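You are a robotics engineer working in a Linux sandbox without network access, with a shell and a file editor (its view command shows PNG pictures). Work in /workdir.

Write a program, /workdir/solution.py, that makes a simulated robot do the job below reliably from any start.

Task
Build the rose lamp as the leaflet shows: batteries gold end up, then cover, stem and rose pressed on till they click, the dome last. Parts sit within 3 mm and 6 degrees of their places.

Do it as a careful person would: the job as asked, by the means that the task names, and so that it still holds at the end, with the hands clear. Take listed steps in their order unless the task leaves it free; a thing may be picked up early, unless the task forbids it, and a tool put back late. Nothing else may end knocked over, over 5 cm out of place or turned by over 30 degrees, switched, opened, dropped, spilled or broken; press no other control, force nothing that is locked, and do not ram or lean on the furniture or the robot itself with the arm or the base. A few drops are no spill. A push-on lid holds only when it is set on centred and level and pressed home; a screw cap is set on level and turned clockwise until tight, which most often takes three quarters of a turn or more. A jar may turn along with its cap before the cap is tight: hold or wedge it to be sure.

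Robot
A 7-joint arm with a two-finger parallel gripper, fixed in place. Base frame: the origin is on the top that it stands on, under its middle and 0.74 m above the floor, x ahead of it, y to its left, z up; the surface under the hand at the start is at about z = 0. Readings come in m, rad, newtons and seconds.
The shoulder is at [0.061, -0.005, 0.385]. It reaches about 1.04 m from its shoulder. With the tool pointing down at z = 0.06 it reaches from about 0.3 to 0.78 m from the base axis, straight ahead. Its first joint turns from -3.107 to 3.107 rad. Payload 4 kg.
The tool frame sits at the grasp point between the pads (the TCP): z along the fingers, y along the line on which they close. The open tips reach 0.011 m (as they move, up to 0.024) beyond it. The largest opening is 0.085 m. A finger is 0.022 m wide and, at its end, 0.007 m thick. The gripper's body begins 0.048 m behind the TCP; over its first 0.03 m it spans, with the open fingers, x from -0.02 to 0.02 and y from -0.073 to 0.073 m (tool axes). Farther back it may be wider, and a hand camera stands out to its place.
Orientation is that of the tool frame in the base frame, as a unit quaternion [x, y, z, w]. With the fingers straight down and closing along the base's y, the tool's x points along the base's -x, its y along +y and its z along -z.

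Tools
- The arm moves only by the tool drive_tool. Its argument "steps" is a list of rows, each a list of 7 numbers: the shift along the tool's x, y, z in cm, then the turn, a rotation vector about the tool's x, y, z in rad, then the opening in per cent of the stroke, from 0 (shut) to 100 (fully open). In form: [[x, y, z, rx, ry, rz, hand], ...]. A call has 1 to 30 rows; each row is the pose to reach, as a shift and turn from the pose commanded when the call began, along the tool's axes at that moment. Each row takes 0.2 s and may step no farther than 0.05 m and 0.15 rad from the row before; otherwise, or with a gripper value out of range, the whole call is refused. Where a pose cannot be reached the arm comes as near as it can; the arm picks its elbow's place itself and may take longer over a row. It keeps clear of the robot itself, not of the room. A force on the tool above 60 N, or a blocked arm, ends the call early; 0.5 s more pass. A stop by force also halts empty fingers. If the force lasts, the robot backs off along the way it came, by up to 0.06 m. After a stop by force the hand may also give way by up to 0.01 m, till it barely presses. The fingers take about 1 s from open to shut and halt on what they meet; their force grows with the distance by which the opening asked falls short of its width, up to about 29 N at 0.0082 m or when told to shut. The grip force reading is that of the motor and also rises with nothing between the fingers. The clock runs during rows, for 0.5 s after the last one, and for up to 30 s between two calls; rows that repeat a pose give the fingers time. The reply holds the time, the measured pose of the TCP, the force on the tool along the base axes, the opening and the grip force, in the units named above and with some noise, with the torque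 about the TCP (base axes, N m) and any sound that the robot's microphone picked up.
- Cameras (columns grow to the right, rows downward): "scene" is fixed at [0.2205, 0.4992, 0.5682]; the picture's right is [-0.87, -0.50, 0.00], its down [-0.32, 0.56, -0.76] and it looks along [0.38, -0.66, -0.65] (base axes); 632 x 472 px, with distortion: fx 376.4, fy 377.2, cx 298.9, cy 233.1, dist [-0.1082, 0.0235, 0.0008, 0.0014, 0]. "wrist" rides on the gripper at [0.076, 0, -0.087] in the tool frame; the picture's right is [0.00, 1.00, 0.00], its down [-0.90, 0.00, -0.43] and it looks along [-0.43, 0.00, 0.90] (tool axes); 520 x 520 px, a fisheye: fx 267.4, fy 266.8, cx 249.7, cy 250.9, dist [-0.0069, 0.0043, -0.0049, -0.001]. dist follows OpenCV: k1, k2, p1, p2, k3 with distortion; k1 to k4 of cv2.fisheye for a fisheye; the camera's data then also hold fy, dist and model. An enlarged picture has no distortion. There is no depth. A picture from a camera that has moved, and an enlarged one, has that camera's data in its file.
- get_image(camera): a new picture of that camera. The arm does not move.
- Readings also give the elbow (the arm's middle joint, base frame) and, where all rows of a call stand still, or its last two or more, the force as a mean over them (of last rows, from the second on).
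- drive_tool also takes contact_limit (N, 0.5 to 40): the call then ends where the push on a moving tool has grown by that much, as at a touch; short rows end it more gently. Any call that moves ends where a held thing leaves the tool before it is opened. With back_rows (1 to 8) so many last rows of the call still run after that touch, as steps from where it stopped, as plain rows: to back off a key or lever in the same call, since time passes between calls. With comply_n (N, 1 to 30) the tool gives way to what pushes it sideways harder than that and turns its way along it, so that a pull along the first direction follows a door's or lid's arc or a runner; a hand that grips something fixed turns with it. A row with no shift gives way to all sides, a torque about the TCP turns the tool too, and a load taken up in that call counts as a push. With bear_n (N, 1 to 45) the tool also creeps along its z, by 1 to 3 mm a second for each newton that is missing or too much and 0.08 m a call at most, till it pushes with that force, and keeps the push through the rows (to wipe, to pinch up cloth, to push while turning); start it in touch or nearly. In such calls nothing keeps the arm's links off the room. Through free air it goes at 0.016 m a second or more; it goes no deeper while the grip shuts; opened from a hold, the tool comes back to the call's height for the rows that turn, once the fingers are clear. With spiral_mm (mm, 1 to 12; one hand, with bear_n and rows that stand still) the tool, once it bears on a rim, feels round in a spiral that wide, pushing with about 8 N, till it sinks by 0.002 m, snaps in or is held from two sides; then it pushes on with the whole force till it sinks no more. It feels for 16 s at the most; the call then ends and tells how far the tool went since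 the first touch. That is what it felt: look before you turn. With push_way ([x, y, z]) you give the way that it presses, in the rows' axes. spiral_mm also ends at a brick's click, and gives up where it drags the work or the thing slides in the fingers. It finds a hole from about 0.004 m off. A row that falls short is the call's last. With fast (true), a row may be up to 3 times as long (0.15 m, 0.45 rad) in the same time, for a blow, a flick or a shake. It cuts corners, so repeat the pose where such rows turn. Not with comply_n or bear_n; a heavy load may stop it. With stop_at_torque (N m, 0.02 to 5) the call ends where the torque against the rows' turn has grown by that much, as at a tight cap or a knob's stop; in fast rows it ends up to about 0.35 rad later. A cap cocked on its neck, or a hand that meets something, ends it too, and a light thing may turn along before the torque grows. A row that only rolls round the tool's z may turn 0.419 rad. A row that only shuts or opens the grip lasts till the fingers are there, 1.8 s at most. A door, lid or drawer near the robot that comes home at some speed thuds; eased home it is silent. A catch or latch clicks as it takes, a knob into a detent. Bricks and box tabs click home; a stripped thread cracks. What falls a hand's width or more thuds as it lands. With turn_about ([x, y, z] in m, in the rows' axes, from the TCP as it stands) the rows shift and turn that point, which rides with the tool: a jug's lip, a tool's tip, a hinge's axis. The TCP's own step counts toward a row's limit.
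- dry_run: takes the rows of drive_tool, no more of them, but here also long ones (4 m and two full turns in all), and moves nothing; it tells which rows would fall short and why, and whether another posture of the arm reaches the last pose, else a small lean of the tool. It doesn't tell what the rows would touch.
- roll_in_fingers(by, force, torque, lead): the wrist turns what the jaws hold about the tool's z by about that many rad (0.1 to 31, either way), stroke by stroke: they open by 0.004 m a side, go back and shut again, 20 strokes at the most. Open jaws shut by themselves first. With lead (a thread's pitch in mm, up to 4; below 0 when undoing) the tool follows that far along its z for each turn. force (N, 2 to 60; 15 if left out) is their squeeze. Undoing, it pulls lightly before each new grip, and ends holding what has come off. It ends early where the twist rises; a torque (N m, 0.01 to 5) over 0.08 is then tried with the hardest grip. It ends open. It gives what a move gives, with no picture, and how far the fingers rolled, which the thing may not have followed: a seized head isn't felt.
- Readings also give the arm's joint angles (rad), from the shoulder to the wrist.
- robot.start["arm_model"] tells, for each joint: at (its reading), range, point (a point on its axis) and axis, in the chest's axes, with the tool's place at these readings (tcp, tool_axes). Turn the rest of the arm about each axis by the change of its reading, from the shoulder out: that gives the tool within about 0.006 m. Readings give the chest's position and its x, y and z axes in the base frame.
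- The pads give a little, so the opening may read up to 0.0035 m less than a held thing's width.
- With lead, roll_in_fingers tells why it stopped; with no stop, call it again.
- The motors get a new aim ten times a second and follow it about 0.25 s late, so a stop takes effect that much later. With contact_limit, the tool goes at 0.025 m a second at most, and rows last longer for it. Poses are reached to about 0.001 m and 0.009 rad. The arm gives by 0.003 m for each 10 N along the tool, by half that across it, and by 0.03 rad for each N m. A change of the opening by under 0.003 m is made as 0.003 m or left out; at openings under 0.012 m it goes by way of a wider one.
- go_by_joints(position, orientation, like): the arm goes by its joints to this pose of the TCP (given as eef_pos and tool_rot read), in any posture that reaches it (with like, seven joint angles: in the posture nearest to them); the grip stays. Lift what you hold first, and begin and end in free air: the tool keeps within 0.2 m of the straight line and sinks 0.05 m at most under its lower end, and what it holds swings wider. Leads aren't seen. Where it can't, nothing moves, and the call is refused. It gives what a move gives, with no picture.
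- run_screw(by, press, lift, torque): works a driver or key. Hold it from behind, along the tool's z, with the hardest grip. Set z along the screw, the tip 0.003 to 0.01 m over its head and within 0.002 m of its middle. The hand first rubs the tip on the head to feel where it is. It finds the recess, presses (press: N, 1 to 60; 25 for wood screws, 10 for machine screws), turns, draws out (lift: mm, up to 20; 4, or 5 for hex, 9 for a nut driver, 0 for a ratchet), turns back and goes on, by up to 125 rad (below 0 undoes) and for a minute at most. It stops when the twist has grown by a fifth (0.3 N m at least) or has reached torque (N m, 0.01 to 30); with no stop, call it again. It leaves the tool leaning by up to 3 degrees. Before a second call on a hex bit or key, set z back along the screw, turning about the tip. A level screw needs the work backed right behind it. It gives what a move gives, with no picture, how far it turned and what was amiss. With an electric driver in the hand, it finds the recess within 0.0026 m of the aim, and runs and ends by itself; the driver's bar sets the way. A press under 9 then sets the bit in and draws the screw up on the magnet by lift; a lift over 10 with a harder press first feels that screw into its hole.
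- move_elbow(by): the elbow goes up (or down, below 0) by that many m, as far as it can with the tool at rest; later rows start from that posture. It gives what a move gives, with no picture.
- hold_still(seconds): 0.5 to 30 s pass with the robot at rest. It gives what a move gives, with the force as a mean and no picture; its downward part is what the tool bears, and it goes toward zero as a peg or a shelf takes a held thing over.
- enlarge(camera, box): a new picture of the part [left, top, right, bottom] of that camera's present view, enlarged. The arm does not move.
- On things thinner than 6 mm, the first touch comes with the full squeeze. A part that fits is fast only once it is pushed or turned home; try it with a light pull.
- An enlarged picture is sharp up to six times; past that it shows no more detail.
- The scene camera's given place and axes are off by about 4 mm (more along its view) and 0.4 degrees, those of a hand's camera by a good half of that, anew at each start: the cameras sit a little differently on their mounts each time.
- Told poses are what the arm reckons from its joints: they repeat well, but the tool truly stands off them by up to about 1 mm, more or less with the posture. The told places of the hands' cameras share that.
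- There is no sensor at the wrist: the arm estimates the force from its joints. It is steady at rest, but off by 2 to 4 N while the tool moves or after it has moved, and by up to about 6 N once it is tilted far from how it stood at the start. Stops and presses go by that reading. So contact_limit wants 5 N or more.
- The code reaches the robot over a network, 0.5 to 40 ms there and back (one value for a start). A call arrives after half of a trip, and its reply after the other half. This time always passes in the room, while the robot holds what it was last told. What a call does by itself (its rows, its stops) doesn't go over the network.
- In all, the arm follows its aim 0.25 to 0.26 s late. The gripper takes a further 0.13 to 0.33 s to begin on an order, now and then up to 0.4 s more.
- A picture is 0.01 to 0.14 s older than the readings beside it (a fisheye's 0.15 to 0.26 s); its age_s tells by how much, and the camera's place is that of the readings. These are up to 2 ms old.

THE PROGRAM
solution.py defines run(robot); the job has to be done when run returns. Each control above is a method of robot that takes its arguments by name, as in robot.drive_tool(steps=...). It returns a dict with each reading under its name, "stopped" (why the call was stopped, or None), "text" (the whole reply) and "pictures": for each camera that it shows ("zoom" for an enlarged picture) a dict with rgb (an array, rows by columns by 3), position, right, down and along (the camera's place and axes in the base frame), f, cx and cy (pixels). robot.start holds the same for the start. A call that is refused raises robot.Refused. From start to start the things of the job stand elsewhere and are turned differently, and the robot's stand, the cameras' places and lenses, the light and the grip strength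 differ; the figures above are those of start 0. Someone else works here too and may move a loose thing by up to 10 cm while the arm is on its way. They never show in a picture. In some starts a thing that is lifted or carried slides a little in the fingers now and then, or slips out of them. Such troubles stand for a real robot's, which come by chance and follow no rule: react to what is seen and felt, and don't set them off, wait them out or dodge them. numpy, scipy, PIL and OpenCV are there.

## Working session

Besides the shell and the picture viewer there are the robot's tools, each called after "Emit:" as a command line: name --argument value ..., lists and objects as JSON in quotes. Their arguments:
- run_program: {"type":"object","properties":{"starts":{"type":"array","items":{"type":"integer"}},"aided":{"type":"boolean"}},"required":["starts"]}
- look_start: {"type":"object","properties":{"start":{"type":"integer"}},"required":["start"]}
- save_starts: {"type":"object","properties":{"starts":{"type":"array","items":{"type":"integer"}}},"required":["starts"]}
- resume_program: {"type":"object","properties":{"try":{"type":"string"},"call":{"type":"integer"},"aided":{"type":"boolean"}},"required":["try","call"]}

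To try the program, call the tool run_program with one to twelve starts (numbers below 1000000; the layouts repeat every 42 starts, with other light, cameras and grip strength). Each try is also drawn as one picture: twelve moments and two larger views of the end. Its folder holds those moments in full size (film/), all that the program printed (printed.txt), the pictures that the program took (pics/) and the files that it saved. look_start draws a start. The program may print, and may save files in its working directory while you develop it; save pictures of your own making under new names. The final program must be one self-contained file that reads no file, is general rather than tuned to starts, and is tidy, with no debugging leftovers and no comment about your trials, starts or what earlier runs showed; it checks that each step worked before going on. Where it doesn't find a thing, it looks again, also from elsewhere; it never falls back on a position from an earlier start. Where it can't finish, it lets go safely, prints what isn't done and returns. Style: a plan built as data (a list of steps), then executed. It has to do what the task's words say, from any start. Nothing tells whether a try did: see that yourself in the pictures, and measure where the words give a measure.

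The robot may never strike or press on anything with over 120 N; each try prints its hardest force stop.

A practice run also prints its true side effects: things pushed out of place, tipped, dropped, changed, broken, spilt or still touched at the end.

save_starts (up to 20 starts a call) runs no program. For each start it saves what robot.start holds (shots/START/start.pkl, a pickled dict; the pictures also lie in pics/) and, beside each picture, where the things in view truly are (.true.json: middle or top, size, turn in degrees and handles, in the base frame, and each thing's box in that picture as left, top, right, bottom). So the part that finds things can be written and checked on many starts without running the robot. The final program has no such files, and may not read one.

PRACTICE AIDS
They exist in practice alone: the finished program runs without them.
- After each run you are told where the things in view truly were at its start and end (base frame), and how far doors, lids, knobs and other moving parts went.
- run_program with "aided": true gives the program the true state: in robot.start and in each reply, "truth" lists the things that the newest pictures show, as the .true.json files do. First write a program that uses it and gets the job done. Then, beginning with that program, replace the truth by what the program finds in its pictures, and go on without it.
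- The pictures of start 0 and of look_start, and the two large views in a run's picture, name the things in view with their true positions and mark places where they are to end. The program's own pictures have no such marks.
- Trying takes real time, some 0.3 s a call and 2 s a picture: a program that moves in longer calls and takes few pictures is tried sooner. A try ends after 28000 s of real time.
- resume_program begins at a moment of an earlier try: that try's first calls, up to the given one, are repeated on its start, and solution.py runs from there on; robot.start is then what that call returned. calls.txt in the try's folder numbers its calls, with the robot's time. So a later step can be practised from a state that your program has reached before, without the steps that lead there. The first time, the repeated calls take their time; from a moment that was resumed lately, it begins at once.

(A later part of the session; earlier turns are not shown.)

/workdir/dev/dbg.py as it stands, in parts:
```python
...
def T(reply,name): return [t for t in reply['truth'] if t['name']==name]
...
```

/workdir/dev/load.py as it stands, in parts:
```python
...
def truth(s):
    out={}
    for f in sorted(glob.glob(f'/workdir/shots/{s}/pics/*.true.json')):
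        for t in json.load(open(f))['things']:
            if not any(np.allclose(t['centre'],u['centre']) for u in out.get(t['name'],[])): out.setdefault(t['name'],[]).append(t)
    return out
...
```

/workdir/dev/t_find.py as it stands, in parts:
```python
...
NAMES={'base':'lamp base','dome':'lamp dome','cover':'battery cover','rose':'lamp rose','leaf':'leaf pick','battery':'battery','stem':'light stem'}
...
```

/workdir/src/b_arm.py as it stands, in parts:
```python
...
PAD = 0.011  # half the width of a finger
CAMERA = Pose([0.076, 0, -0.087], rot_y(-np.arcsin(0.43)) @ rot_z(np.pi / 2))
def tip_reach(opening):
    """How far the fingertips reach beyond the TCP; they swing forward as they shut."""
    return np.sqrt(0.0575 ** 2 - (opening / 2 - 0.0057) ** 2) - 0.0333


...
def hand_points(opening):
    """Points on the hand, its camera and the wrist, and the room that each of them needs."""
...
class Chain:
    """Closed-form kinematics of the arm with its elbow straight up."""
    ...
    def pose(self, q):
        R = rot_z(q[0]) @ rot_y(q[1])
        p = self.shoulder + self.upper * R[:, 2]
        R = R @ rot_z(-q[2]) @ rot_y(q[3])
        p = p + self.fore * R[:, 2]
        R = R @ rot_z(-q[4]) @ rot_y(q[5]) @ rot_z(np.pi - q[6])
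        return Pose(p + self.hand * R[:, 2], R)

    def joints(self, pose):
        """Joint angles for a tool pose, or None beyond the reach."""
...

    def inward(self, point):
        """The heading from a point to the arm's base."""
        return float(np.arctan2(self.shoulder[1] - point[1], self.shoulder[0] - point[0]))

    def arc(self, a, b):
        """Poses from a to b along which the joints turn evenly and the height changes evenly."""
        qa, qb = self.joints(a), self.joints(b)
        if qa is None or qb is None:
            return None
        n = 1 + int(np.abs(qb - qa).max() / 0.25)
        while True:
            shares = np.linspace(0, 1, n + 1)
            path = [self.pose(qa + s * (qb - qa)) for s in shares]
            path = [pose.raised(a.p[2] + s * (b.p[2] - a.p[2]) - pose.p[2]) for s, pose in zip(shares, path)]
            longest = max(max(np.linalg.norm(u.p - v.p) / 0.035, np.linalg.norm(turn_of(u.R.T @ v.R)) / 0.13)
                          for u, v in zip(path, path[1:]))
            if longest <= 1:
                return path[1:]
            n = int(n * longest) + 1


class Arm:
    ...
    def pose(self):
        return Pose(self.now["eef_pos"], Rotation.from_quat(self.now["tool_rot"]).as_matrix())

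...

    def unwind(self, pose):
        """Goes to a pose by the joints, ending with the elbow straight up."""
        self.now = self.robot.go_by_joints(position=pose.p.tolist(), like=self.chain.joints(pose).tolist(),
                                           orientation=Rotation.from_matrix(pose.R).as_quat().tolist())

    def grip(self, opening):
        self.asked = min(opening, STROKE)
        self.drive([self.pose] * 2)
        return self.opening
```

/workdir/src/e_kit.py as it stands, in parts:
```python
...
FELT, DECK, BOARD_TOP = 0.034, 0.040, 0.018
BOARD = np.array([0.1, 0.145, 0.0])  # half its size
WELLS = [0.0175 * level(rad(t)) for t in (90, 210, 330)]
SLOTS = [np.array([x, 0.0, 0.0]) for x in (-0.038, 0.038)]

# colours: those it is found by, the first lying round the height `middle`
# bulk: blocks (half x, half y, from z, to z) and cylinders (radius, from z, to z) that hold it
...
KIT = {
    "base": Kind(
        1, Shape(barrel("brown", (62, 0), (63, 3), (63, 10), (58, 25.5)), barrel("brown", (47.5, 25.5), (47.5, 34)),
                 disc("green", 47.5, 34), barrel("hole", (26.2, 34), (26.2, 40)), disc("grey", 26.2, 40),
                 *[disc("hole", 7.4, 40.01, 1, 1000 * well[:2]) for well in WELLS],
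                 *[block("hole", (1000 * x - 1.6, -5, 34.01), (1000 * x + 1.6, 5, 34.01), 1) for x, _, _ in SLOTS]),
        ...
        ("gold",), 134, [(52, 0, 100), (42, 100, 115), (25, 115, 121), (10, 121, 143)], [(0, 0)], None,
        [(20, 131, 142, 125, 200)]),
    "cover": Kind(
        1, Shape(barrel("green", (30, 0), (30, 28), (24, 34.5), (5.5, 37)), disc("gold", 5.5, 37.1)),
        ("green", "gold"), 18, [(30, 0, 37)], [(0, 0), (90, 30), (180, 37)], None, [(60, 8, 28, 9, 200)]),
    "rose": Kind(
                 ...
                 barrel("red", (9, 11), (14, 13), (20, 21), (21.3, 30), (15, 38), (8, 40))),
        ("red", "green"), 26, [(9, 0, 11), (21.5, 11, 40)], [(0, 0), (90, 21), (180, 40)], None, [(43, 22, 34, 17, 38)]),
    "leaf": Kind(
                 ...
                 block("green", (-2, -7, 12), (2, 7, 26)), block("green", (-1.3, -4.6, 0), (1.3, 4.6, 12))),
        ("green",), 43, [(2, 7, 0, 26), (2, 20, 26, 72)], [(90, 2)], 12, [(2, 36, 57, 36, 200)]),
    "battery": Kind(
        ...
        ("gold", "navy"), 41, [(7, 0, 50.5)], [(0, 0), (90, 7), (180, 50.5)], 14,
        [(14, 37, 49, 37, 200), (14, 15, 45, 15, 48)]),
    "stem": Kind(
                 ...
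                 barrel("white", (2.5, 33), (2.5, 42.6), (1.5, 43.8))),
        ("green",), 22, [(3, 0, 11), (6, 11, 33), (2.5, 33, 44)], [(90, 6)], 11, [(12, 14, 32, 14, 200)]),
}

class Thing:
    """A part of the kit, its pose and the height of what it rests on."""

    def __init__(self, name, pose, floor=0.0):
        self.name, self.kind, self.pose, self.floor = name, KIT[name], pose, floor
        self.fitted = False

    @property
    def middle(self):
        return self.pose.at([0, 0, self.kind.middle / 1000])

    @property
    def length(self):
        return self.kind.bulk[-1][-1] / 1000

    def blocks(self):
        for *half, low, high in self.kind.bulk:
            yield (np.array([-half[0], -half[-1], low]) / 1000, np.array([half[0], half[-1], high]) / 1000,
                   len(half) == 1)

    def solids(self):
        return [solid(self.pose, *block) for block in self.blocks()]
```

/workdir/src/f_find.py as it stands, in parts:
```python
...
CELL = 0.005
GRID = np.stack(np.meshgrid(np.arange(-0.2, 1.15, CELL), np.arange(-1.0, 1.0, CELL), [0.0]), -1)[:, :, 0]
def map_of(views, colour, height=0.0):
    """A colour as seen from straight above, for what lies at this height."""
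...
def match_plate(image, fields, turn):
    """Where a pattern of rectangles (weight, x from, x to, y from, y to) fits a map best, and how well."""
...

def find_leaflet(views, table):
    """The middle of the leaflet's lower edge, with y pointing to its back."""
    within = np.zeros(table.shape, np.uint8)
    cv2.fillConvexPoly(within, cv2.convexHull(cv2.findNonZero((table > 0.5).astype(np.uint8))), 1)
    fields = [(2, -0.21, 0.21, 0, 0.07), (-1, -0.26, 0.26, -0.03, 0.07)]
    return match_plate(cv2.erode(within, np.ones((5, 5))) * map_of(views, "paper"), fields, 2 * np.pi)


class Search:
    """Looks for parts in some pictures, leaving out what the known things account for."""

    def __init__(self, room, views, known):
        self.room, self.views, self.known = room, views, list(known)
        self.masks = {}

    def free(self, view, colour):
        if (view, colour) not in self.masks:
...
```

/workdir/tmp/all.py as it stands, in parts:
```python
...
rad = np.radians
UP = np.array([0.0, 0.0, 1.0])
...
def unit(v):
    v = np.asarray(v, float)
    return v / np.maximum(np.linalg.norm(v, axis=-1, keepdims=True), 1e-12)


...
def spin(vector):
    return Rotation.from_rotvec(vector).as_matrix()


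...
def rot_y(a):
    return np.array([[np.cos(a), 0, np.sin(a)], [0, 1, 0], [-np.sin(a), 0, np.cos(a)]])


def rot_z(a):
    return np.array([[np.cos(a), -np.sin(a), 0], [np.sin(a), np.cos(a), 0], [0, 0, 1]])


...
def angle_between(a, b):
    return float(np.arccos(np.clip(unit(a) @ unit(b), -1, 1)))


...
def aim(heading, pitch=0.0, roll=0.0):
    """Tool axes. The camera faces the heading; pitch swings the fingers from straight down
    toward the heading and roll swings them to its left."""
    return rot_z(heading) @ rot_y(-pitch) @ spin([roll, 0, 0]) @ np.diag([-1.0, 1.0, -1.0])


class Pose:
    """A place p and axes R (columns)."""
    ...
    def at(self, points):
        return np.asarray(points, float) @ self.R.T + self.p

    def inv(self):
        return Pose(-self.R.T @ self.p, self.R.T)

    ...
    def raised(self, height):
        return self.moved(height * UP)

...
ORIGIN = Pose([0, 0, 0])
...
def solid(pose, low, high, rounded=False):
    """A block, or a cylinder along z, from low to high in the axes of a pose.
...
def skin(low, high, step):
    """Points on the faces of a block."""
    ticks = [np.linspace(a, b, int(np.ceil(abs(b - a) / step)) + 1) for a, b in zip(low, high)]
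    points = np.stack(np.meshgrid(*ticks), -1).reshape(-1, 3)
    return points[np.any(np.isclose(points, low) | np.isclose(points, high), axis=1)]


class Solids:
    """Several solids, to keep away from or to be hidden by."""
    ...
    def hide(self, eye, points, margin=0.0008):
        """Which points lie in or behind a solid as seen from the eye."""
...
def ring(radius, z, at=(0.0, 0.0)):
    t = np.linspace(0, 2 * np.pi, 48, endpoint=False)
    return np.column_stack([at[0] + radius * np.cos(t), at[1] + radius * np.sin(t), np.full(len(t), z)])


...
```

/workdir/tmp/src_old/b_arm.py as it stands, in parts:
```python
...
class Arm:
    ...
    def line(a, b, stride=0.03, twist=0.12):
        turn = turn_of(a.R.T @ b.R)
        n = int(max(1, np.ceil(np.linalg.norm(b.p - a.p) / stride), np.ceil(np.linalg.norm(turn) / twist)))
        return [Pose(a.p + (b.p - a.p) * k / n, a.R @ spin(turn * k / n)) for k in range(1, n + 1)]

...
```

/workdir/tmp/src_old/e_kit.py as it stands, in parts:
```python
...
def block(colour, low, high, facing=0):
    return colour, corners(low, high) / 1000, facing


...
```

View /workdir/tmp/a.png

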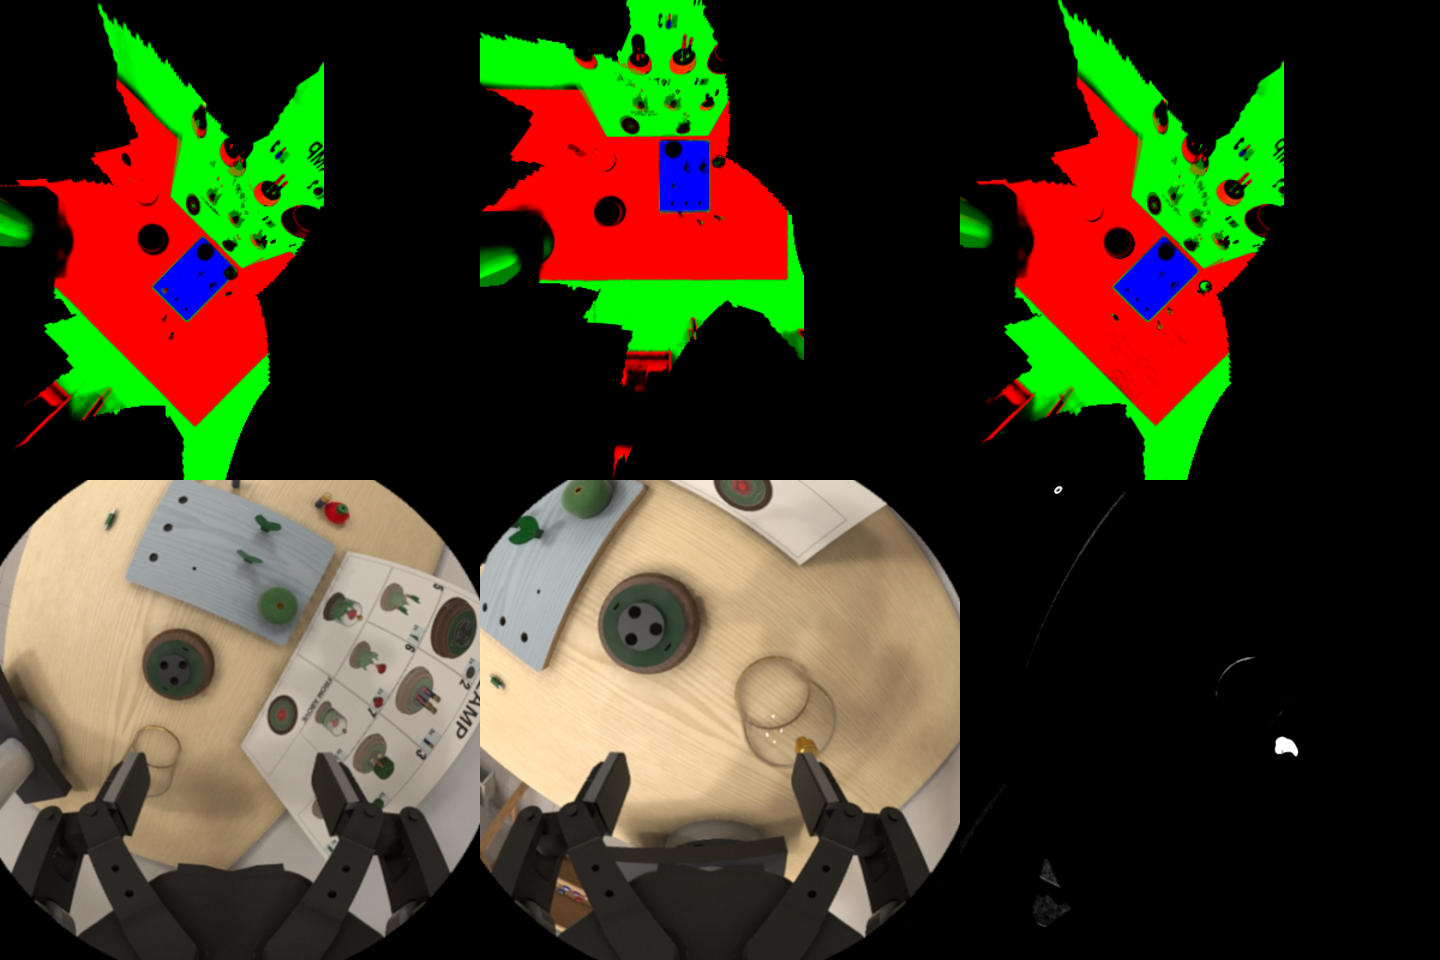

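```bash
cd /workdir && python3 - <<'E'
s=open('src/f_find.py').read()
a=s.index('def find_leaflet'); b=s.index('class Search')
s=s[:a]+'''def find_table(views):
    """The cells of the grid that show the bare table."""
    _, labels, stats, _ = cv2.connectedComponentsWithStats((map_of(views, "table") > 0.5).astype(np.uint8))
    return (labels == 1 + np.argmax([*stats[1:, cv2.CC_STAT_AREA], 0])).astype(np.uint8)


def find_leaflet(views, table):
    """The middle of the leaflet's lower edge, with y pointing to its back."""
    within = np.zeros_like(table)
    if table.any():
        cv2.fillConvexPoly(within, cv2.convexHull(cv2.findNonZero(table)), 1)
    fields = [(2, -0.21, 0.21, 0, 0.04), (-1, -0.25, 0.25, -0.03, 0.04)]
    return match_plate(cv2.erode(within, np.ones((5, 5))) * map_of(views, "paper"), fields, 2 * np.pi)


'''+s[b:]
open('src/f_find.py','w').write(s)

s=open('src/b_arm.py').read()
s=s.replace('''    def inward(self, point):''','''    def forearm(self, pose):
        """Points from the elbow to the wrist."""
        q = self.joints(pose)
        elbow = self.shoulder + self.upper * (rot_z(q[0]) @ rot_y(q[1]))[:, 2]
        return np.linspace(elbow, pose.p - self.hand * pose.axis, 5)

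    def inward(self, point):''')
s=s.replace('''    def arc(self, a, b):
        """Poses from a to b along which the joints turn evenly and the height changes evenly."""
        qa, qb = self.joints(a), self.joints(b)
''','''    def arc(self, a, b, qa=None):
        """Poses from a to b along which the joints turn evenly and the height changes evenly."""
        qa, qb = self.joints(a) if qa is None else qa, self.joints(b)
''')
a=s.index('    def unwind'); b=s.index('    def grip')
s=s[:a]+'''    def raise_elbow(self):
        if abs(self.q[2]) > 0.3:
            self.now = self.robot.move_elbow(by=0.3)

'''+s[b:]
open('src/b_arm.py','w').write(s)

s=open('src/e_kit.py').read()
a=s.index('# colours: those'); b=s.index('KIT = {')
s=s[:a]+'''# colours: those that it is found by; the first of them lies round the height `middle`
# bulk:    blocks (half x, half y, from z, to z) and cylinders (radius, from z, to z) that enclose it
# rests:   each way that it can rest, as the tilt in degrees and the height of its foot
# socket:  the depth of its hole in the parts board
Kind = namedtuple("Kind", "count shape colours middle bulk rests socket grips")

# The pads close on a `width` and should touch between the heights `span`. Their tips stay within the
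# heights `window` and, coming from the side, pass the axis by `depth` at most. `turn` (degrees about
# the axis) is the closing line's; None closes on the two ends.
Grip = namedtuple("Grip", "width span window depth turn", defaults=[0])

'''+s[b:]
s=s.replace('[(20, 131, 142, 125, 200)]','[Grip(20, (131, 142), (125, 200), 20)]')
s=s.replace('None, [(60, 8, 28, 9, 200)]),','None,\n        [Grip(60, (8, 28), (10, 30), 20)]),')
s=s.replace('None, [(43, 22, 34, 17, 38)]),','None,\n        [Grip(43, (22, 34), (17, 38), 18)]),')
s=s.replace('[(2, 36, 57, 36, 200)]','[Grip(2, (52, 62), (52, 200), 20, 90)]')
s=s.replace('[(14, 37, 49, 37, 200), (14, 15, 45, 15, 48)]','[Grip(14, (37, 49), (37, 200), 5.5), Grip(14, (12, 44), (12, 48), 5.5), Grip(50.5, None, None, 5.5, None)]')
s=s.replace('[(90, 6)], 11, [(12, 14, 32, 14, 200)]),','[(90, 6)], 11,\n        [Grip(12, (16, 32), (17, 200), 4.5), Grip(12, (14, 32), (13.5, 200), 4.5), Grip(44, None, None, 4.5, None)]),')
s=s.replace('''        self.fitted = False
''','''        self.seat = None  # its pose on the base, once it is fitted
''')
s=s.replace('''    def blocks(self):''','''    @property
    def centre(self):
        return self.pose.at([0, 0, self.length / 2])

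    @property
    def radius(self):
        """That of a ball round its centre that holds it."""
        return np.hypot(self.length / 2, max(max(block[:-2]) for block in self.kind.bulk) / 1000)

    def blocks(self):''')
s+='''
    def points(self):
        """Points on its bulk, in its own axes."""
        return np.vstack([np.vstack([ring(high[0], z)[::3] for z in np.linspace(low[2], high[2], 4)]) if rounded
                          else skin(low, high, 0.01) for low, high, rounded in self.blocks()])
'''
open('src/e_kit.py','w').write(s)
E
cat > src/g_room.py <<'E'


# ---------------------------------------------------------------- the room and the ways through it

class Room:
    """What is known to stand where."""

    def __init__(self, chain):
        self.chain = chain
        self.board = self.leaflet = self.table = None
        self.things = []

    @property
    def base(self):
        return next((thing for thing in self.things if thing.name == "base"), None)

    def loose(self, name):
        return [thing for thing in self.things if thing.name == name and thing.seat is None]

    def fitted(self):
        return [thing for thing in self.things if thing.seat is not None]

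    def set_base(self, pose):
        self.base.pose = pose
        for thing in self.fitted():
            thing.pose = pose @ thing.seat

    def fixtures(self):
        """The table, the robot's stand, the board, and the leaflet with the wall and the shelf behind it."""
        stand = Pose(self.chain.shoulder * [1, 1, 0])
        solids = [solid(ORIGIN, (-3, -3, -1), (3, 3, 0)), solid(stand, (-0.14, -0.14, 0), (0.14, 0.14, 0.05), True),
                  solid(stand, (-0.07, -0.07, 0), (0.07, 0.07, 0.45), True),
                  solid(self.board, -BOARD, BOARD + BOARD_TOP * UP)]
        if self.leaflet:
            slope = self.leaflet @ Pose([0, 0, 0], spin([rad(55), 0, 0]))
            solids += [solid(slope, (-0.235, -0.01, -0.3), (0.235, 0.335, 0.004)),
                       solid(self.leaflet, (-3, 0.18, -1), (3, 2, 2)), solid(self.leaflet, (-3, -0.02, 0.7), (3, 2, 2))]
        return solids

    def solids(self, *without):
        return self.fixtures() + [s for thing in self.things if thing not in without for s in thing.solids()]

    def may_rest(self, spot, floor):
        """Whether there is something of this height under a spot."""
        if np.hypot(spot[0], spot[1]) > 1.05:
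            return False
        if self.leaflet:
            x, y, _ = self.leaflet.inv().at(spot)
            if y > (0.002 if abs(x) < 0.23 else 0.19):
                return False
        if floor in (FELT, DECK):
            away = np.linalg.norm((spot - self.base.pose.p)[:2]) if self.base else 1.0
            return away < 0.028 if floor == DECK else 0.024 < away < 0.055
        beyond = np.max(np.abs(self.board.inv().at(spot)[:2]) - BOARD[:2])
        return beyond < 0.006 if floor == BOARD_TOP else beyond > -0.006

    def clearance(self, obstacles, tool, opening, load=None):
        """The room to spare round the hand and the forearm, and round a load given as points in the tool's axes."""
        if self.chain.joints(tool) is None:
            return -1.0
        points, needs = hand_points(round(opening, 3))
        gaps = [obstacles.gap(tool.at(points)) - needs, obstacles.gap(self.chain.forearm(tool)) - 0.06]
        return float(np.concatenate(gaps + ([] if load is None else [obstacles.gap(tool.at(load))])).min())

    def route(self, start, end, opening, obstacles, load=None, lowest=0.0):
        """Poses that lead straight up, across at the lowest height that is clear, and straight down."""
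        for height in np.arange(max(lowest, min(start.p[2], end.p[2])), 0.4, 0.015):
            a, b = (pose.raised(max(0.0, height - pose.p[2])) for pose in (start, end))
            across = self.chain.arc(a, b)
            if across and all(self.clearance(obstacles, pose, opening, load) > 0.012 for pose in [a] + across[::-1]):
                rise = line(start, a, 0.02) + [a] if a.p[2] > start.p[2] else []
                return rise + across + ([b] + line(b, end, 0.02) if b.p[2] > end.p[2] else []) + [end]
        return None

    def viewpoints(self, point, distances, here, opening, sights=(), thing=None, load=None):
        """Tool poses from which the camera sees a point, the best first: near, and aslant, and from
        another side than the earlier sights."""
        inward, now = self.chain.inward(point), self.chain.joints(here)
        obstacles, screens = Solids(self.solids()), Solids(self.solids(thing))
        options = []
        for distance, lean, turn in product(distances, (0, 0.35, 0.7, -0.35), np.arange(-2.4, 2.5, 0.4)):
            R = rot_z(inward) @ rot_y(lean) @ aim(turn)
            tool = Pose(point - distance * R[:, 2], R)
            ease = self.chain.ease(tool)
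            if ease > 0.25:
                eye = tool.at(CAMERA.p)
                sight = unit(point - eye)
                cost = (8 * distance + 0.5 * abs(lean) + max(0, 0.5 - ease) + 2 * max(0, 0.4 - angle_between(sight, -UP))
                        + 3 * sum(max(0, 0.75 - angle_between(sight, other)) for other in sights)
                        + (0 if now is None else 0.1 * np.abs(self.chain.joints(tool) - now).sum())
                        + 2 * screens.hide(eye, point[None] + 0.004 * UP)[0])
                options.append((cost, len(options), tool))
        return (tool for _, _, tool in sorted(options) if self.clearance(obstacles, tool, opening, load) > 0.015)

    def free_spots(self, thing):
        """Places on the bare table, easy to reach and with room round them, the handiest first."""
        inside = cv2.distanceTransform(self.table, cv2.DIST_L2, 3) * CELL
        spots, inside = GRID[::6, ::6].reshape(-1, 3), inside[::6, ::6].ravel()
        room = np.minimum(Solids(self.solids(thing)[1:]).gap(spots + 0.01 * UP), inside)
        cost = (4 * np.abs(np.linalg.norm((spots - self.chain.shoulder)[:, :2], axis=1) - 0.52)
                + np.linalg.norm(spots - thing.centre, axis=1) + 12 * np.maximum(0, 0.09 - room))
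        chosen = []
        for k in np.argsort(cost):
            if room[k] > thing.radius + 0.015 and all(np.linalg.norm(spots[k] - other) > 0.08 for other in chosen):
                chosen.append(spots[k])
                if len(chosen) == 4:
                    break
        return chosen
E
cat > src/h_plan.py <<'E'


# ---------------------------------------------------------------- choosing grasps

Grasp = namedtuple("Grasp", "tool width cost")  # the tool's pose in the part's axes
Stance = namedtuple("Stance", "cost tool opening")  # the tool's pose in the room, and how far the fingers may open
Move = namedtuple("Move", "cost grasp start end")


@lru_cache(maxsize=None)
def grasps_of(name):
    """All the ways to hold a kind of part."""
    grasps = []
    for grip in KIT[name].grips:
        width, depth = grip.width / 1000, grip.depth / 1000
        if grip.turn is None:
            for share, aside, side in product((1, 0.5), (0, 0.005, -0.005), (1, -1)):
                R = np.column_stack([[0, side, 0], [0, 0, side], [1, 0, 0]])
                place = [share * depth - tip_reach(width), aside, width / 2]
                grasps.append(Grasp(Pose(place, R), width, 1.8 - 0.4 * share + 20 * abs(aside)))
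            continue
        span, window = np.array(grip.span) / 1000, np.array(grip.window) / 1000
        for pitch in rad(np.arange(-170, 181, 10)):
            R = aim(0, pitch)
            tip = span.mean() * UP + 0.009 * R[:, 2]
            rise, side = PAD * abs(np.sin(pitch)), np.sign(pitch)
            tip[2] = np.clip(tip[2], window[0] + rise, max(window[0] + rise, window[1] - rise))
            if abs(np.sin(pitch)) > 0.49:
                tip[0] = side * min(side * tip[0], depth - PAD * abs(np.cos(pitch)))
            x, _, z = ((np.linspace(*span, 40)[:, None] * UP - tip) @ R).T
            touch = np.mean((np.abs(x) < PAD) & (z < 0) & (z > -0.036)) * np.ptp(span)
            if touch > 0.006:
                tool = Pose([0, 0, 0], rot_z(rad(grip.turn))) @ Pose(tip - tip_reach(width) * R[:, 2], R)
                grasps.append(Grasp(tool, width, 0.002 / min(touch, 0.012)))
    return grasps


class Planner:
    """Finds the grasp and the arm's stances to move one part from a pose to another."""

    def __init__(self, room, thing):
        self.room, self.thing = room, thing
        self.obstacles = Solids(room.solids(thing))
        self.reachable, self.best = {}, {}

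    def options(self, grasp, pose):
        """The tool poses within reach that have this grasp on the part, each with a cost, cheapest first."""
        if (grasp, pose) not in self.reachable:
            if self.thing.name == "leaf":
                turns = [0, np.pi]
            else:
                turns = np.arctan2(pose.R[2, 1], pose.R[2, 0]) + np.arange(24) * np.pi / 12
            options = []
            for turn in turns:
                R = pose.R @ rot_z(turn)
                _, roll, down = R[2] @ grasp.tool.R
                if abs(roll) < 0.2 and down < 0.02:
                    tool = Pose(pose.p, R) @ grasp.tool
                    ease = self.room.chain.ease(tool)
                    if ease > 0.12:
                        options.append((np.arccos(-np.clip(down, -1, 1)) ** 2 + 1.5 * max(0, 0.6 - ease)
                                        + 0.02 * abs(self.room.chain.joints(tool)[6]), tool))
            self.reachable[grasp, pose] = sorted(options, key=lambda option: option[0])
        return self.reachable[grasp, pose]

    def stance(self, grasp, pose):
        """The best of the options that keeps clear of all else, or None."""
        if (grasp, pose) not in self.best:
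            best = None
            for cost, tool in self.options(grasp, pose):
                if best and cost >= best.cost:
                    break
                if self.room.clearance(self.obstacles, tool, grasp.width) < 0.0004:
                    continue
                for spare, worry in ((0.016, 0.0), (0.007, 0.3)):
                    gap = min(self.room.clearance(self.obstacles, tool.raised(height), grasp.width + spare)
                              for height in (0.003, 0.02, 0.045))
                    total = cost + worry + 1.5 * max(0, 1 - gap / 0.0045)
                    if gap > 0.001 and (best is None or total < best.cost):
                        best = Stance(total, tool, grasp.width + spare)
                    if gap > 0.004:
                        break
            self.best[grasp, pose] = best
        return self.best[grasp, pose]

    def move(self, start, end, limit=np.inf):
        """The cheapest move between two poses of the part, if one costs less than the limit."""
        bounds = [(grasp.cost + self.options(grasp, start)[0][0] + self.options(grasp, end)[0][0], grasp)
                  for grasp in grasps_of(self.thing.name) if self.options(grasp, start) and self.options(grasp, end)]
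        best = None
        for bound, grasp in sorted(bounds, key=lambda pair: pair[0]):
            if bound >= limit:
                break
            first = self.stance(grasp, start)
            second = first and self.stance(grasp, end)
            if second and grasp.cost + first.cost + second.cost < limit:
                limit = grasp.cost + first.cost + second.cost
                best = Move(limit, grasp, start, end)
        return best

    def resting_poses(self):
        """Poses in which the part may be put down on the free table."""
        poses = []
        for spot, (tilt, foot) in product(self.room.free_spots(self.thing), self.thing.kind.rests):
            for yaw in np.arange(12) * np.pi / 6 if tilt % 180 else [0]:
                R = rot_z(yaw) @ rot_y(rad(tilt))
                poses.append(Pose(spot + foot / 1000 * UP - R[:, 2] * [1, 1, 0] * self.thing.length / 2, R))
        return poses

    def next_move(self, seat):
        """Straight to the seat or, where that is too awkward, to a pose on the table from which it is easier."""
        start = self.thing.pose
        best = self.move(start, seat)
        limit = best.cost - 1.0 if best else np.inf
        if limit < 2.0:
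            return best
        for rest in self.resting_poses():
            first = self.move(start, rest, limit)
            if first:
                second = self.move(rest, seat, limit - first.cost)
                total = first.cost + (second.cost if second else 20 + 5 * angle_between(rest.axis, UP))
                if total < limit:
                    best, limit = first, total
        return best
E
cat > dev/t_plan.py <<'E'
from t_find import *
def world(s):
    d=start(s); t=truth(s); r=Room(Chain(d))
    c=np.array(t['battery cover'][0]['centre']); y=rad(t['leaf pick'][0]['yaw']); B=Pose([*(c-rot_z(y)@[0.045,0.1,0])[:2],0],rot_z(y))
    r.board=B; r.leaflet=B@Pose([0.1,0.167,0])
    l=B.inv().at(GRID); r.table=((l[...,1]>-0.43)&(l[...,1]<0.16)&(l[...,0]>-0.4)&(l[...,0]<0.45)).astype(np.uint8)
    for n,k in NAMES.items():
        for u in t.get(k,[]):
            th=Thing(n,ORIGIN); tilt=90 if 80<u['tilt']<100 else u['tilt']; R=rot_z(rad(u['yaw']))@rot_y(rad(tilt))
            th.pose=Pose(np.array(u['centre'])-R[:,2]*th.length/2,R)
            if tilt==0: th.pose.p[2]=u['foot_top_z'][0]
            r.things.append(th)
    return r
def desc(r,pl,m):
    out=''
    for P in (m.start,m.end):
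        st=pl.stance(m.grasp,P); T=st.tool
        out+=' [c%.1f pitch %.0f ease %.2f op %.0f]'%(st.cost,-np.degrees(np.arctan2(-T.R[2,0],-T.R[2,2]))*-1,r.chain.ease(T),1000*(st.opening-m.grasp.width))
    return 'w%.0f'%(1000*m.grasp.width)+out
if __name__=='__main__':
  SEATS=[('battery',w+UP*0.006) for w in WELLS]+[('cover',UP*0.034),('stem',UP*0.06)]+[('leaf',x+UP*0.022) for x in SLOTS]+[('rose',UP*0.093),('dome',UP*0.027)]
  for s in eval(sys.argv[1]):
    r=world(s); t0=time.time()
    for n,p in SEATS:
        if not r.loose(n): print(s,'no',n); continue
        seat=r.base.pose@Pose(p)
        th=min(r.loose(n),key=lambda t:getattr(Planner(r,t).move(t.pose,seat),'cost',99))
        for k in range(4):
            pl=Planner(r,th); m=pl.next_move(seat)
            if m is None: print(s,n,'NO MOVE'); break
            if m.cost>float(sys.argv[2]) or m.end is not seat or k: print(s,n,'r %.2f'%np.hypot(*th.pose.p[:2]),'%.2f'%m.cost,'seat' if m.end is seat else 'rest tilt %.0f'%np.degrees(angle_between(m.end.axis,UP)),desc(r,pl,m))
            th.pose=m.end
            if m.end is seat: break
        th.pose=seat; th.seat=Pose(p)
    if time.time()-t0>15: print(s,'time %.0f'%(time.time()-t0))
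E
cd dev && time python3 t_plan.py 'range(0,10)' 1.3
```

```text
0 stem r 0.77 0.98 rest tilt 90 w12 [c0.8 pitch 10 ease 0.49 op 7] [c0.1 pitch 10 ease 0.80 op 16]
0 stem r 0.67 1.55 seat w12 [c0.8 pitch -50 ease 0.62 op 16] [c0.5 pitch 40 ease 0.65 op 16]
0 time 17
3 stem NO MOVE
4 stem r 0.72 2.44 seat w12 [c1.4 pitch -40 ease 0.73 op 7] [c0.8 pitch 50 ease 0.63 op 16]
6 battery r 0.88 1.30 seat w14 [c0.6 pitch -20 ease 0.27 op 16] [c0.5 pitch -20 ease 0.40 op 16]
7 stem r 0.80 3.31 rest tilt 90 w44 [c1.2 pitch 15 ease 0.25 op 16] [c0.4 pitch 0 ease 0.35 op 16]
7 stem r 0.53 1.65 seat w12 [c0.6 pitch -40 ease 0.55 op 16] [c0.8 pitch 50 ease 0.64 op 16]
9 stem r 0.82 2.02 rest tilt 90 w44 [c0.4 pitch -15 ease 0.39 op 16] [c0.0 pitch -0 ease 0.61 op 16]
9 stem r 0.64 1.58 seat w12 [c0.5 pitch -40 ease 0.64 op 16] [c0.8 pitch 50 ease 0.79 op 16]
real	1m42.008s
user	1m41.686s
sys	0m0.386s
```

```bash
cd /workdir && ls src dev && wc -l src/*.py && cat build.sh && cat src/a_geom.py src/b_arm.py
```

```text
dev:
bp.py
col.py
dbg.py
e1.py
e2.py
e3.py
e4.py
e5.py
fit2.py
fitdims.py
grip.py
it.py
lib0.py
load.py
mont.py
scenes.py
shelf.py
st.py
t_col.py
t_find.py
t_map.py
t_plan.py
t_start.py
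t_stat.py

src:
a_geom.py
b_arm.py
c_cam.py
d_shape.py
e_kit.py
f_find.py
g_room.py
h_plan.py
  146 src/a_geom.py
  164 src/b_arm.py
  140 src/c_cam.py
  173 src/d_shape.py
   95 src/e_kit.py
  163 src/f_find.py
  108 src/g_room.py
  124 src/h_plan.py
 1113 total
#!/bin/bash
cd /workdir; cat src/*.py "$@" > solution.py; python3 -m py_compile solution.py
"""Builds the rose lamp: finds the parts with the wrist camera and fits them as the leaflet shows."""
from collections import namedtuple
from functools import lru_cache
from itertools import product

import cv2
import numpy as np
from scipy.spatial.transform import Rotation

rad = np.radians
UP = np.array([0.0, 0.0, 1.0])


class Trouble(Exception):
    """A step did not work out; it may be tried again."""


# ---------------------------------------------------------------- geometry

def unit(v):
    v = np.asarray(v, float)
    return v / np.maximum(np.linalg.norm(v, axis=-1, keepdims=True), 1e-12)


def wrap(angle):
    return (angle + np.pi) % (2 * np.pi) - np.pi


def spin(vector):
    return Rotation.from_rotvec(vector).as_matrix()


def turn_of(matrix):
    return Rotation.from_matrix(matrix).as_rotvec()


def rot_y(a):
    return np.array([[np.cos(a), 0, np.sin(a)], [0, 1, 0], [-np.sin(a), 0, np.cos(a)]])


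def rot_z(a):
    return np.array([[np.cos(a), -np.sin(a), 0], [np.sin(a), np.cos(a), 0], [0, 0, 1]])


def level(heading):
    return np.array([np.cos(heading), np.sin(heading), 0.0])


def angle_between(a, b):
    return float(np.arccos(np.clip(unit(a) @ unit(b), -1, 1)))


def swing(a, b):
    """The shortest rotation that takes direction a to direction b."""
    axis = np.cross(a, b)
    if np.linalg.norm(axis) < 1e-9:
        axis = np.cross(a, [0.6, 0.8, 0.0])
    return spin(unit(axis) * angle_between(a, b))


def aim(heading, pitch=0.0, roll=0.0):
    """Tool axes. The camera faces the heading; pitch swings the fingers from straight down
    toward the heading and roll swings them to its left."""
    return rot_z(heading) @ rot_y(-pitch) @ spin([roll, 0, 0]) @ np.diag([-1.0, 1.0, -1.0])


class Pose:
    """A place p and axes R (columns)."""

    def __init__(self, p, R=None):
        self.p = np.array(p, float)
        self.R = np.eye(3) if R is None else np.array(R, float)

    def __matmul__(self, other):
        return Pose(self.at(other.p), self.R @ other.R)

    def at(self, points):
        return np.asarray(points, float) @ self.R.T + self.p

    def inv(self):
        return Pose(-self.R.T @ self.p, self.R.T)

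    def moved(self, shift):
        return Pose(self.p + shift, self.R)

    def raised(self, height):
        return self.moved(height * UP)

    @property
    def axis(self):
        return self.R[:, 2]

    @property
    def yaw(self):
        return float(np.arctan2(self.R[1, 0], self.R[0, 0]))


ORIGIN = Pose([0, 0, 0])


def line(a, b, stride=0.03, twist=0.12):
    """Evenly spaced poses from a (left out) to b."""
    turn = turn_of(a.R.T @ b.R)
    n = int(max(1, np.ceil(np.linalg.norm(b.p - a.p) / stride), np.ceil(np.linalg.norm(turn) / twist)))
    return [Pose(a.p + (b.p - a.p) * k / n, a.R @ spin(turn * k / n)) for k in range(1, n + 1)]


def solid(pose, low, high, rounded=False):
    """A block, or a cylinder along z, from low to high in the axes of a pose.
    It is kept as slabs: rows of a normal, the offset of the middle and half the thickness."""
    half = np.abs(np.subtract(high, low)) / 2
    normals, halves = np.eye(3), half
    if rounded:
        normals = np.array([level(t) for t in np.arange(6) * np.pi / 6] + [UP])
        halves = [half[0]] * 6 + [half[2]]
    normals = normals @ pose.R.T
    return np.column_stack([normals, normals @ pose.at(np.add(low, high) / 2), halves])


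def skin(low, high, step):
    """Points on the faces of a block."""
    ticks = [np.linspace(a, b, int(np.ceil(abs(b - a) / step)) + 1) for a, b in zip(low, high)]
    points = np.stack(np.meshgrid(*ticks), -1).reshape(-1, 3)
    return points[np.any(np.isclose(points, low) | np.isclose(points, high), axis=1)]


class Solids:
    """Several solids, to keep away from or to be hidden by."""

    def __init__(self, solids):
        slabs = np.vstack(solids)
        self.normals, self.offsets, self.halves = slabs[:, :3].T, slabs[:, 3], slabs[:, 4]
        self.first = np.cumsum([0] + [len(s) for s in solids[:-1]])

    def gap(self, points):
        """How far each point is from the nearest solid, at the least."""
        outside = np.abs(points @ self.normals - self.offsets) - self.halves
        return np.maximum.reduceat(outside, self.first, axis=1).min(axis=1)

    def hide(self, eye, points, margin=0.0008):
        """Which points lie in or behind a solid as seen from the eye."""
        start, way = eye @ self.normals - self.offsets, (points - eye) @ self.normals + 1e-12
        a, b = (-self.halves - margin - start) / way, (self.halves + margin - start) / way
        enter = np.maximum.reduceat(np.minimum(a, b), self.first, axis=1)
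        leave = np.minimum.reduceat(np.maximum(a, b), self.first, axis=1)
        return np.any((enter < leave) & (enter < 1) & (enter > 0), axis=1)


# ---------------------------------------------------------------- the arm

STROKE = 0.085
PAD = 0.011  # half the width of a finger
CAMERA = Pose([0.076, 0, -0.087], rot_y(-np.arcsin(0.43)) @ rot_z(np.pi / 2))


def tip_reach(opening):
    """How far the fingertips reach beyond the TCP; they swing forward as they shut."""
    return np.sqrt(0.0575 ** 2 - (opening / 2 - 0.0057) ** 2) - 0.0333


def hand_blocks(opening):
    """The fingers and the palm as blocks in the tool's axes: low corner, high corner, fineness."""
    y, z = opening / 2, tip_reach(opening)
    links = ((PAD, 0.0075, 0.0, 0.038, 0.005), (0.012, 0.015, 0.014, 0.04, 0.007), (0.015, 0.031, 0.034, 0.06, 0.01))
    blocks = [((-x, side * y, z - far), (x, side * (y + thick), z - near), step)
              for side in (-1, 1) for x, thick, near, far, step in links]
    wide = 0.058 + 0.35 * y
    return blocks + [((-0.02, -wide, -0.095), (0.02, wide, -0.048), 0.02)]


@lru_cache(maxsize=None)
def hand_points(opening):
    """Points on the hand, its camera and the wrist, and the room that each of them needs."""
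    blocks = hand_blocks(opening) + [((-0.06, -0.043, -0.15), (0.04, 0.043, -0.07), 0.02),
                                     ((-0.045, -0.045, -0.36), (0.045, 0.045, -0.15), 0.024),
                                     ((0.04, -0.022, -0.125), (0.105, 0.022, -0.075), 0.02),
                                     ((0.04, -0.05, -0.185), (0.09, 0.05, -0.14), 0.024)]
    skins = [skin(*block) for block in blocks]
    rooms = [np.full(len(points), 0.6 * (block[2] - 0.005)) for points, block in zip(skins, blocks)]
    return np.vstack(skins), np.concatenate(rooms)


class Chain:
    """Closed-form kinematics of the arm with its elbow straight up."""

    def __init__(self, start):
        model = start["arm_model"]
        points = np.array(model["point"])
        self.shoulder = np.array(start["chest position"]) + [points[0][0], points[0][1], 0.0]
        self.upper = np.linalg.norm(points[3] - points[1])
        self.fore = np.linalg.norm(points[5] - points[3])
        self.hand = np.linalg.norm(np.array(model["tcp"]) - points[5])
        self.low, self.high = np.array(model["range"]).T

    def pose(self, q):
        R = rot_z(q[0]) @ rot_y(q[1])
        p = self.shoulder + self.upper * R[:, 2]
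        R = R @ rot_z(-q[2]) @ rot_y(q[3])
        p = p + self.fore * R[:, 2]
        R = R @ rot_z(-q[4]) @ rot_y(q[5]) @ rot_z(np.pi - q[6])
        return Pose(p + self.hand * R[:, 2], R)

    def joints(self, pose):
        """Joint angles for a tool pose, or None beyond the reach."""
        w = pose.p - self.hand * pose.axis - self.shoulder
        far = np.linalg.norm(w)
        bend = (far ** 2 - self.upper ** 2 - self.fore ** 2) / (2 * self.upper * self.fore)
        if abs(bend) >= 1:
            return None
        q1, q4 = np.arctan2(w[1], w[0]), np.arccos(bend)
        q2 = np.arccos(w[2] / far) - np.arctan2(self.fore * np.sin(q4), self.upper + self.fore * bend)
        M = (rot_z(q1) @ rot_y(q2 + q4)).T @ pose.R
        return np.array([q1, q2, 0.0, q4, -np.arctan2(M[1, 2], M[0, 2]), np.arccos(np.clip(M[2, 2], -1, 1)),
                         wrap(np.pi - np.arctan2(M[2, 1], -M[2, 0]))])

    def ease(self, pose):
        """How far (rad) a pose is from the ends of the joints and from singular postures."""
        q = self.joints(pose)
        if q is None:
            return -1.0
        wrist = pose.p - self.hand * pose.axis - self.shoulder
        return min(np.min(q - self.low), np.min(self.high - q), q[3] - 0.25, q[5] - 0.15, 2.2 - abs(q[4]),
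                   1.9 - abs(q[0]), 5 * (np.hypot(*wrist[:2]) - 0.2))

    def forearm(self, pose):
        """Points from the elbow to the wrist."""
        q = self.joints(pose)
        elbow = self.shoulder + self.upper * (rot_z(q[0]) @ rot_y(q[1]))[:, 2]
        return np.linspace(elbow, pose.p - self.hand * pose.axis, 5)

    def inward(self, point):
        """The heading from a point to the arm's base."""
        return float(np.arctan2(self.shoulder[1] - point[1], self.shoulder[0] - point[0]))

    def arc(self, a, b, qa=None):
        """Poses from a to b along which the joints turn evenly and the height changes evenly."""
        qa, qb = self.joints(a) if qa is None else qa, self.joints(b)
        if qa is None or qb is None:
            return None
        n = 1 + int(np.abs(qb - qa).max() / 0.25)
        while True:
            shares = np.linspace(0, 1, n + 1)
            path = [self.pose(qa + s * (qb - qa)) for s in shares]
            path = [pose.raised(a.p[2] + s * (b.p[2] - a.p[2]) - pose.p[2]) for s, pose in zip(shares, path)]
            longest = max(max(np.linalg.norm(u.p - v.p) / 0.035, np.linalg.norm(turn_of(u.R.T @ v.R)) / 0.13)
                          for u, v in zip(path, path[1:]))
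            if longest <= 1:
                return path[1:]
            n = int(n * longest) + 1


class Arm:
    """Moves the tool through poses and keeps the newest readings."""

    def __init__(self, robot):
        self.robot = robot
        self.chain = Chain(robot.start)
        self.now = robot.start
        self.asked = STROKE
        self.clicked = False

    @property
    def pose(self):
        return Pose(self.now["eef_pos"], Rotation.from_quat(self.now["tool_rot"]).as_matrix())

    @property
    def q(self):
        return np.array(self.now["joint angles"])

    @property
    def opening(self):
        return self.now["opening"]

    def drive(self, poses, **options):
        """One call through the poses. Tells why it was stopped, if it was."""
        back = self.pose.inv()
        hand = float(np.clip(100 * self.asked / STROKE, 0, 100))
        steps = [[*map(float, 100 * step.p), *map(float, turn_of(step.R)), hand] for step in (back @ p for p in poses)]
        self.now = self.robot.drive_tool(steps=steps, **options)
        self.clicked |= any(sound in str(self.now.get("heard")) for sound in ("snap", "click"))
        return self.now["stopped"]

    def follow(self, path):
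        """Drives through the poses, in as few calls as the rows' limits allow."""
        while path:
            here = self.pose
            path = line(here, path[0], 0.048, 0.145) + path[1:]
            n = 1
            while n < min(30, len(path)) and np.linalg.norm(turn_of(here.R.T @ path[n].R)) < 2.9:
                n += 1
            if self.drive(path[:n]):
                raise Trouble("the arm was stopped: %s" % self.now["stopped"])
            path = path[n:]

    def go(self, pose, stride=0.03):
        self.follow(line(self.pose, pose, stride) + [pose])

    def feel(self, pose, limit, stride):
        """Creeps toward a pose till the push on the tool has grown by the limit. Tells whether it did."""
        path = line(self.pose, pose, stride) + [pose]
        return any(self.drive(path[k:k + 30], contact_limit=limit) for k in range(0, len(path), 30))

    def raise_elbow(self):
        if abs(self.q[2]) > 0.3:
            self.now = self.robot.move_elbow(by=0.3)

    def grip(self, opening):
        self.asked = min(opening, STROKE)
        self.drive([self.pose] * 2)
        return self.opening
```

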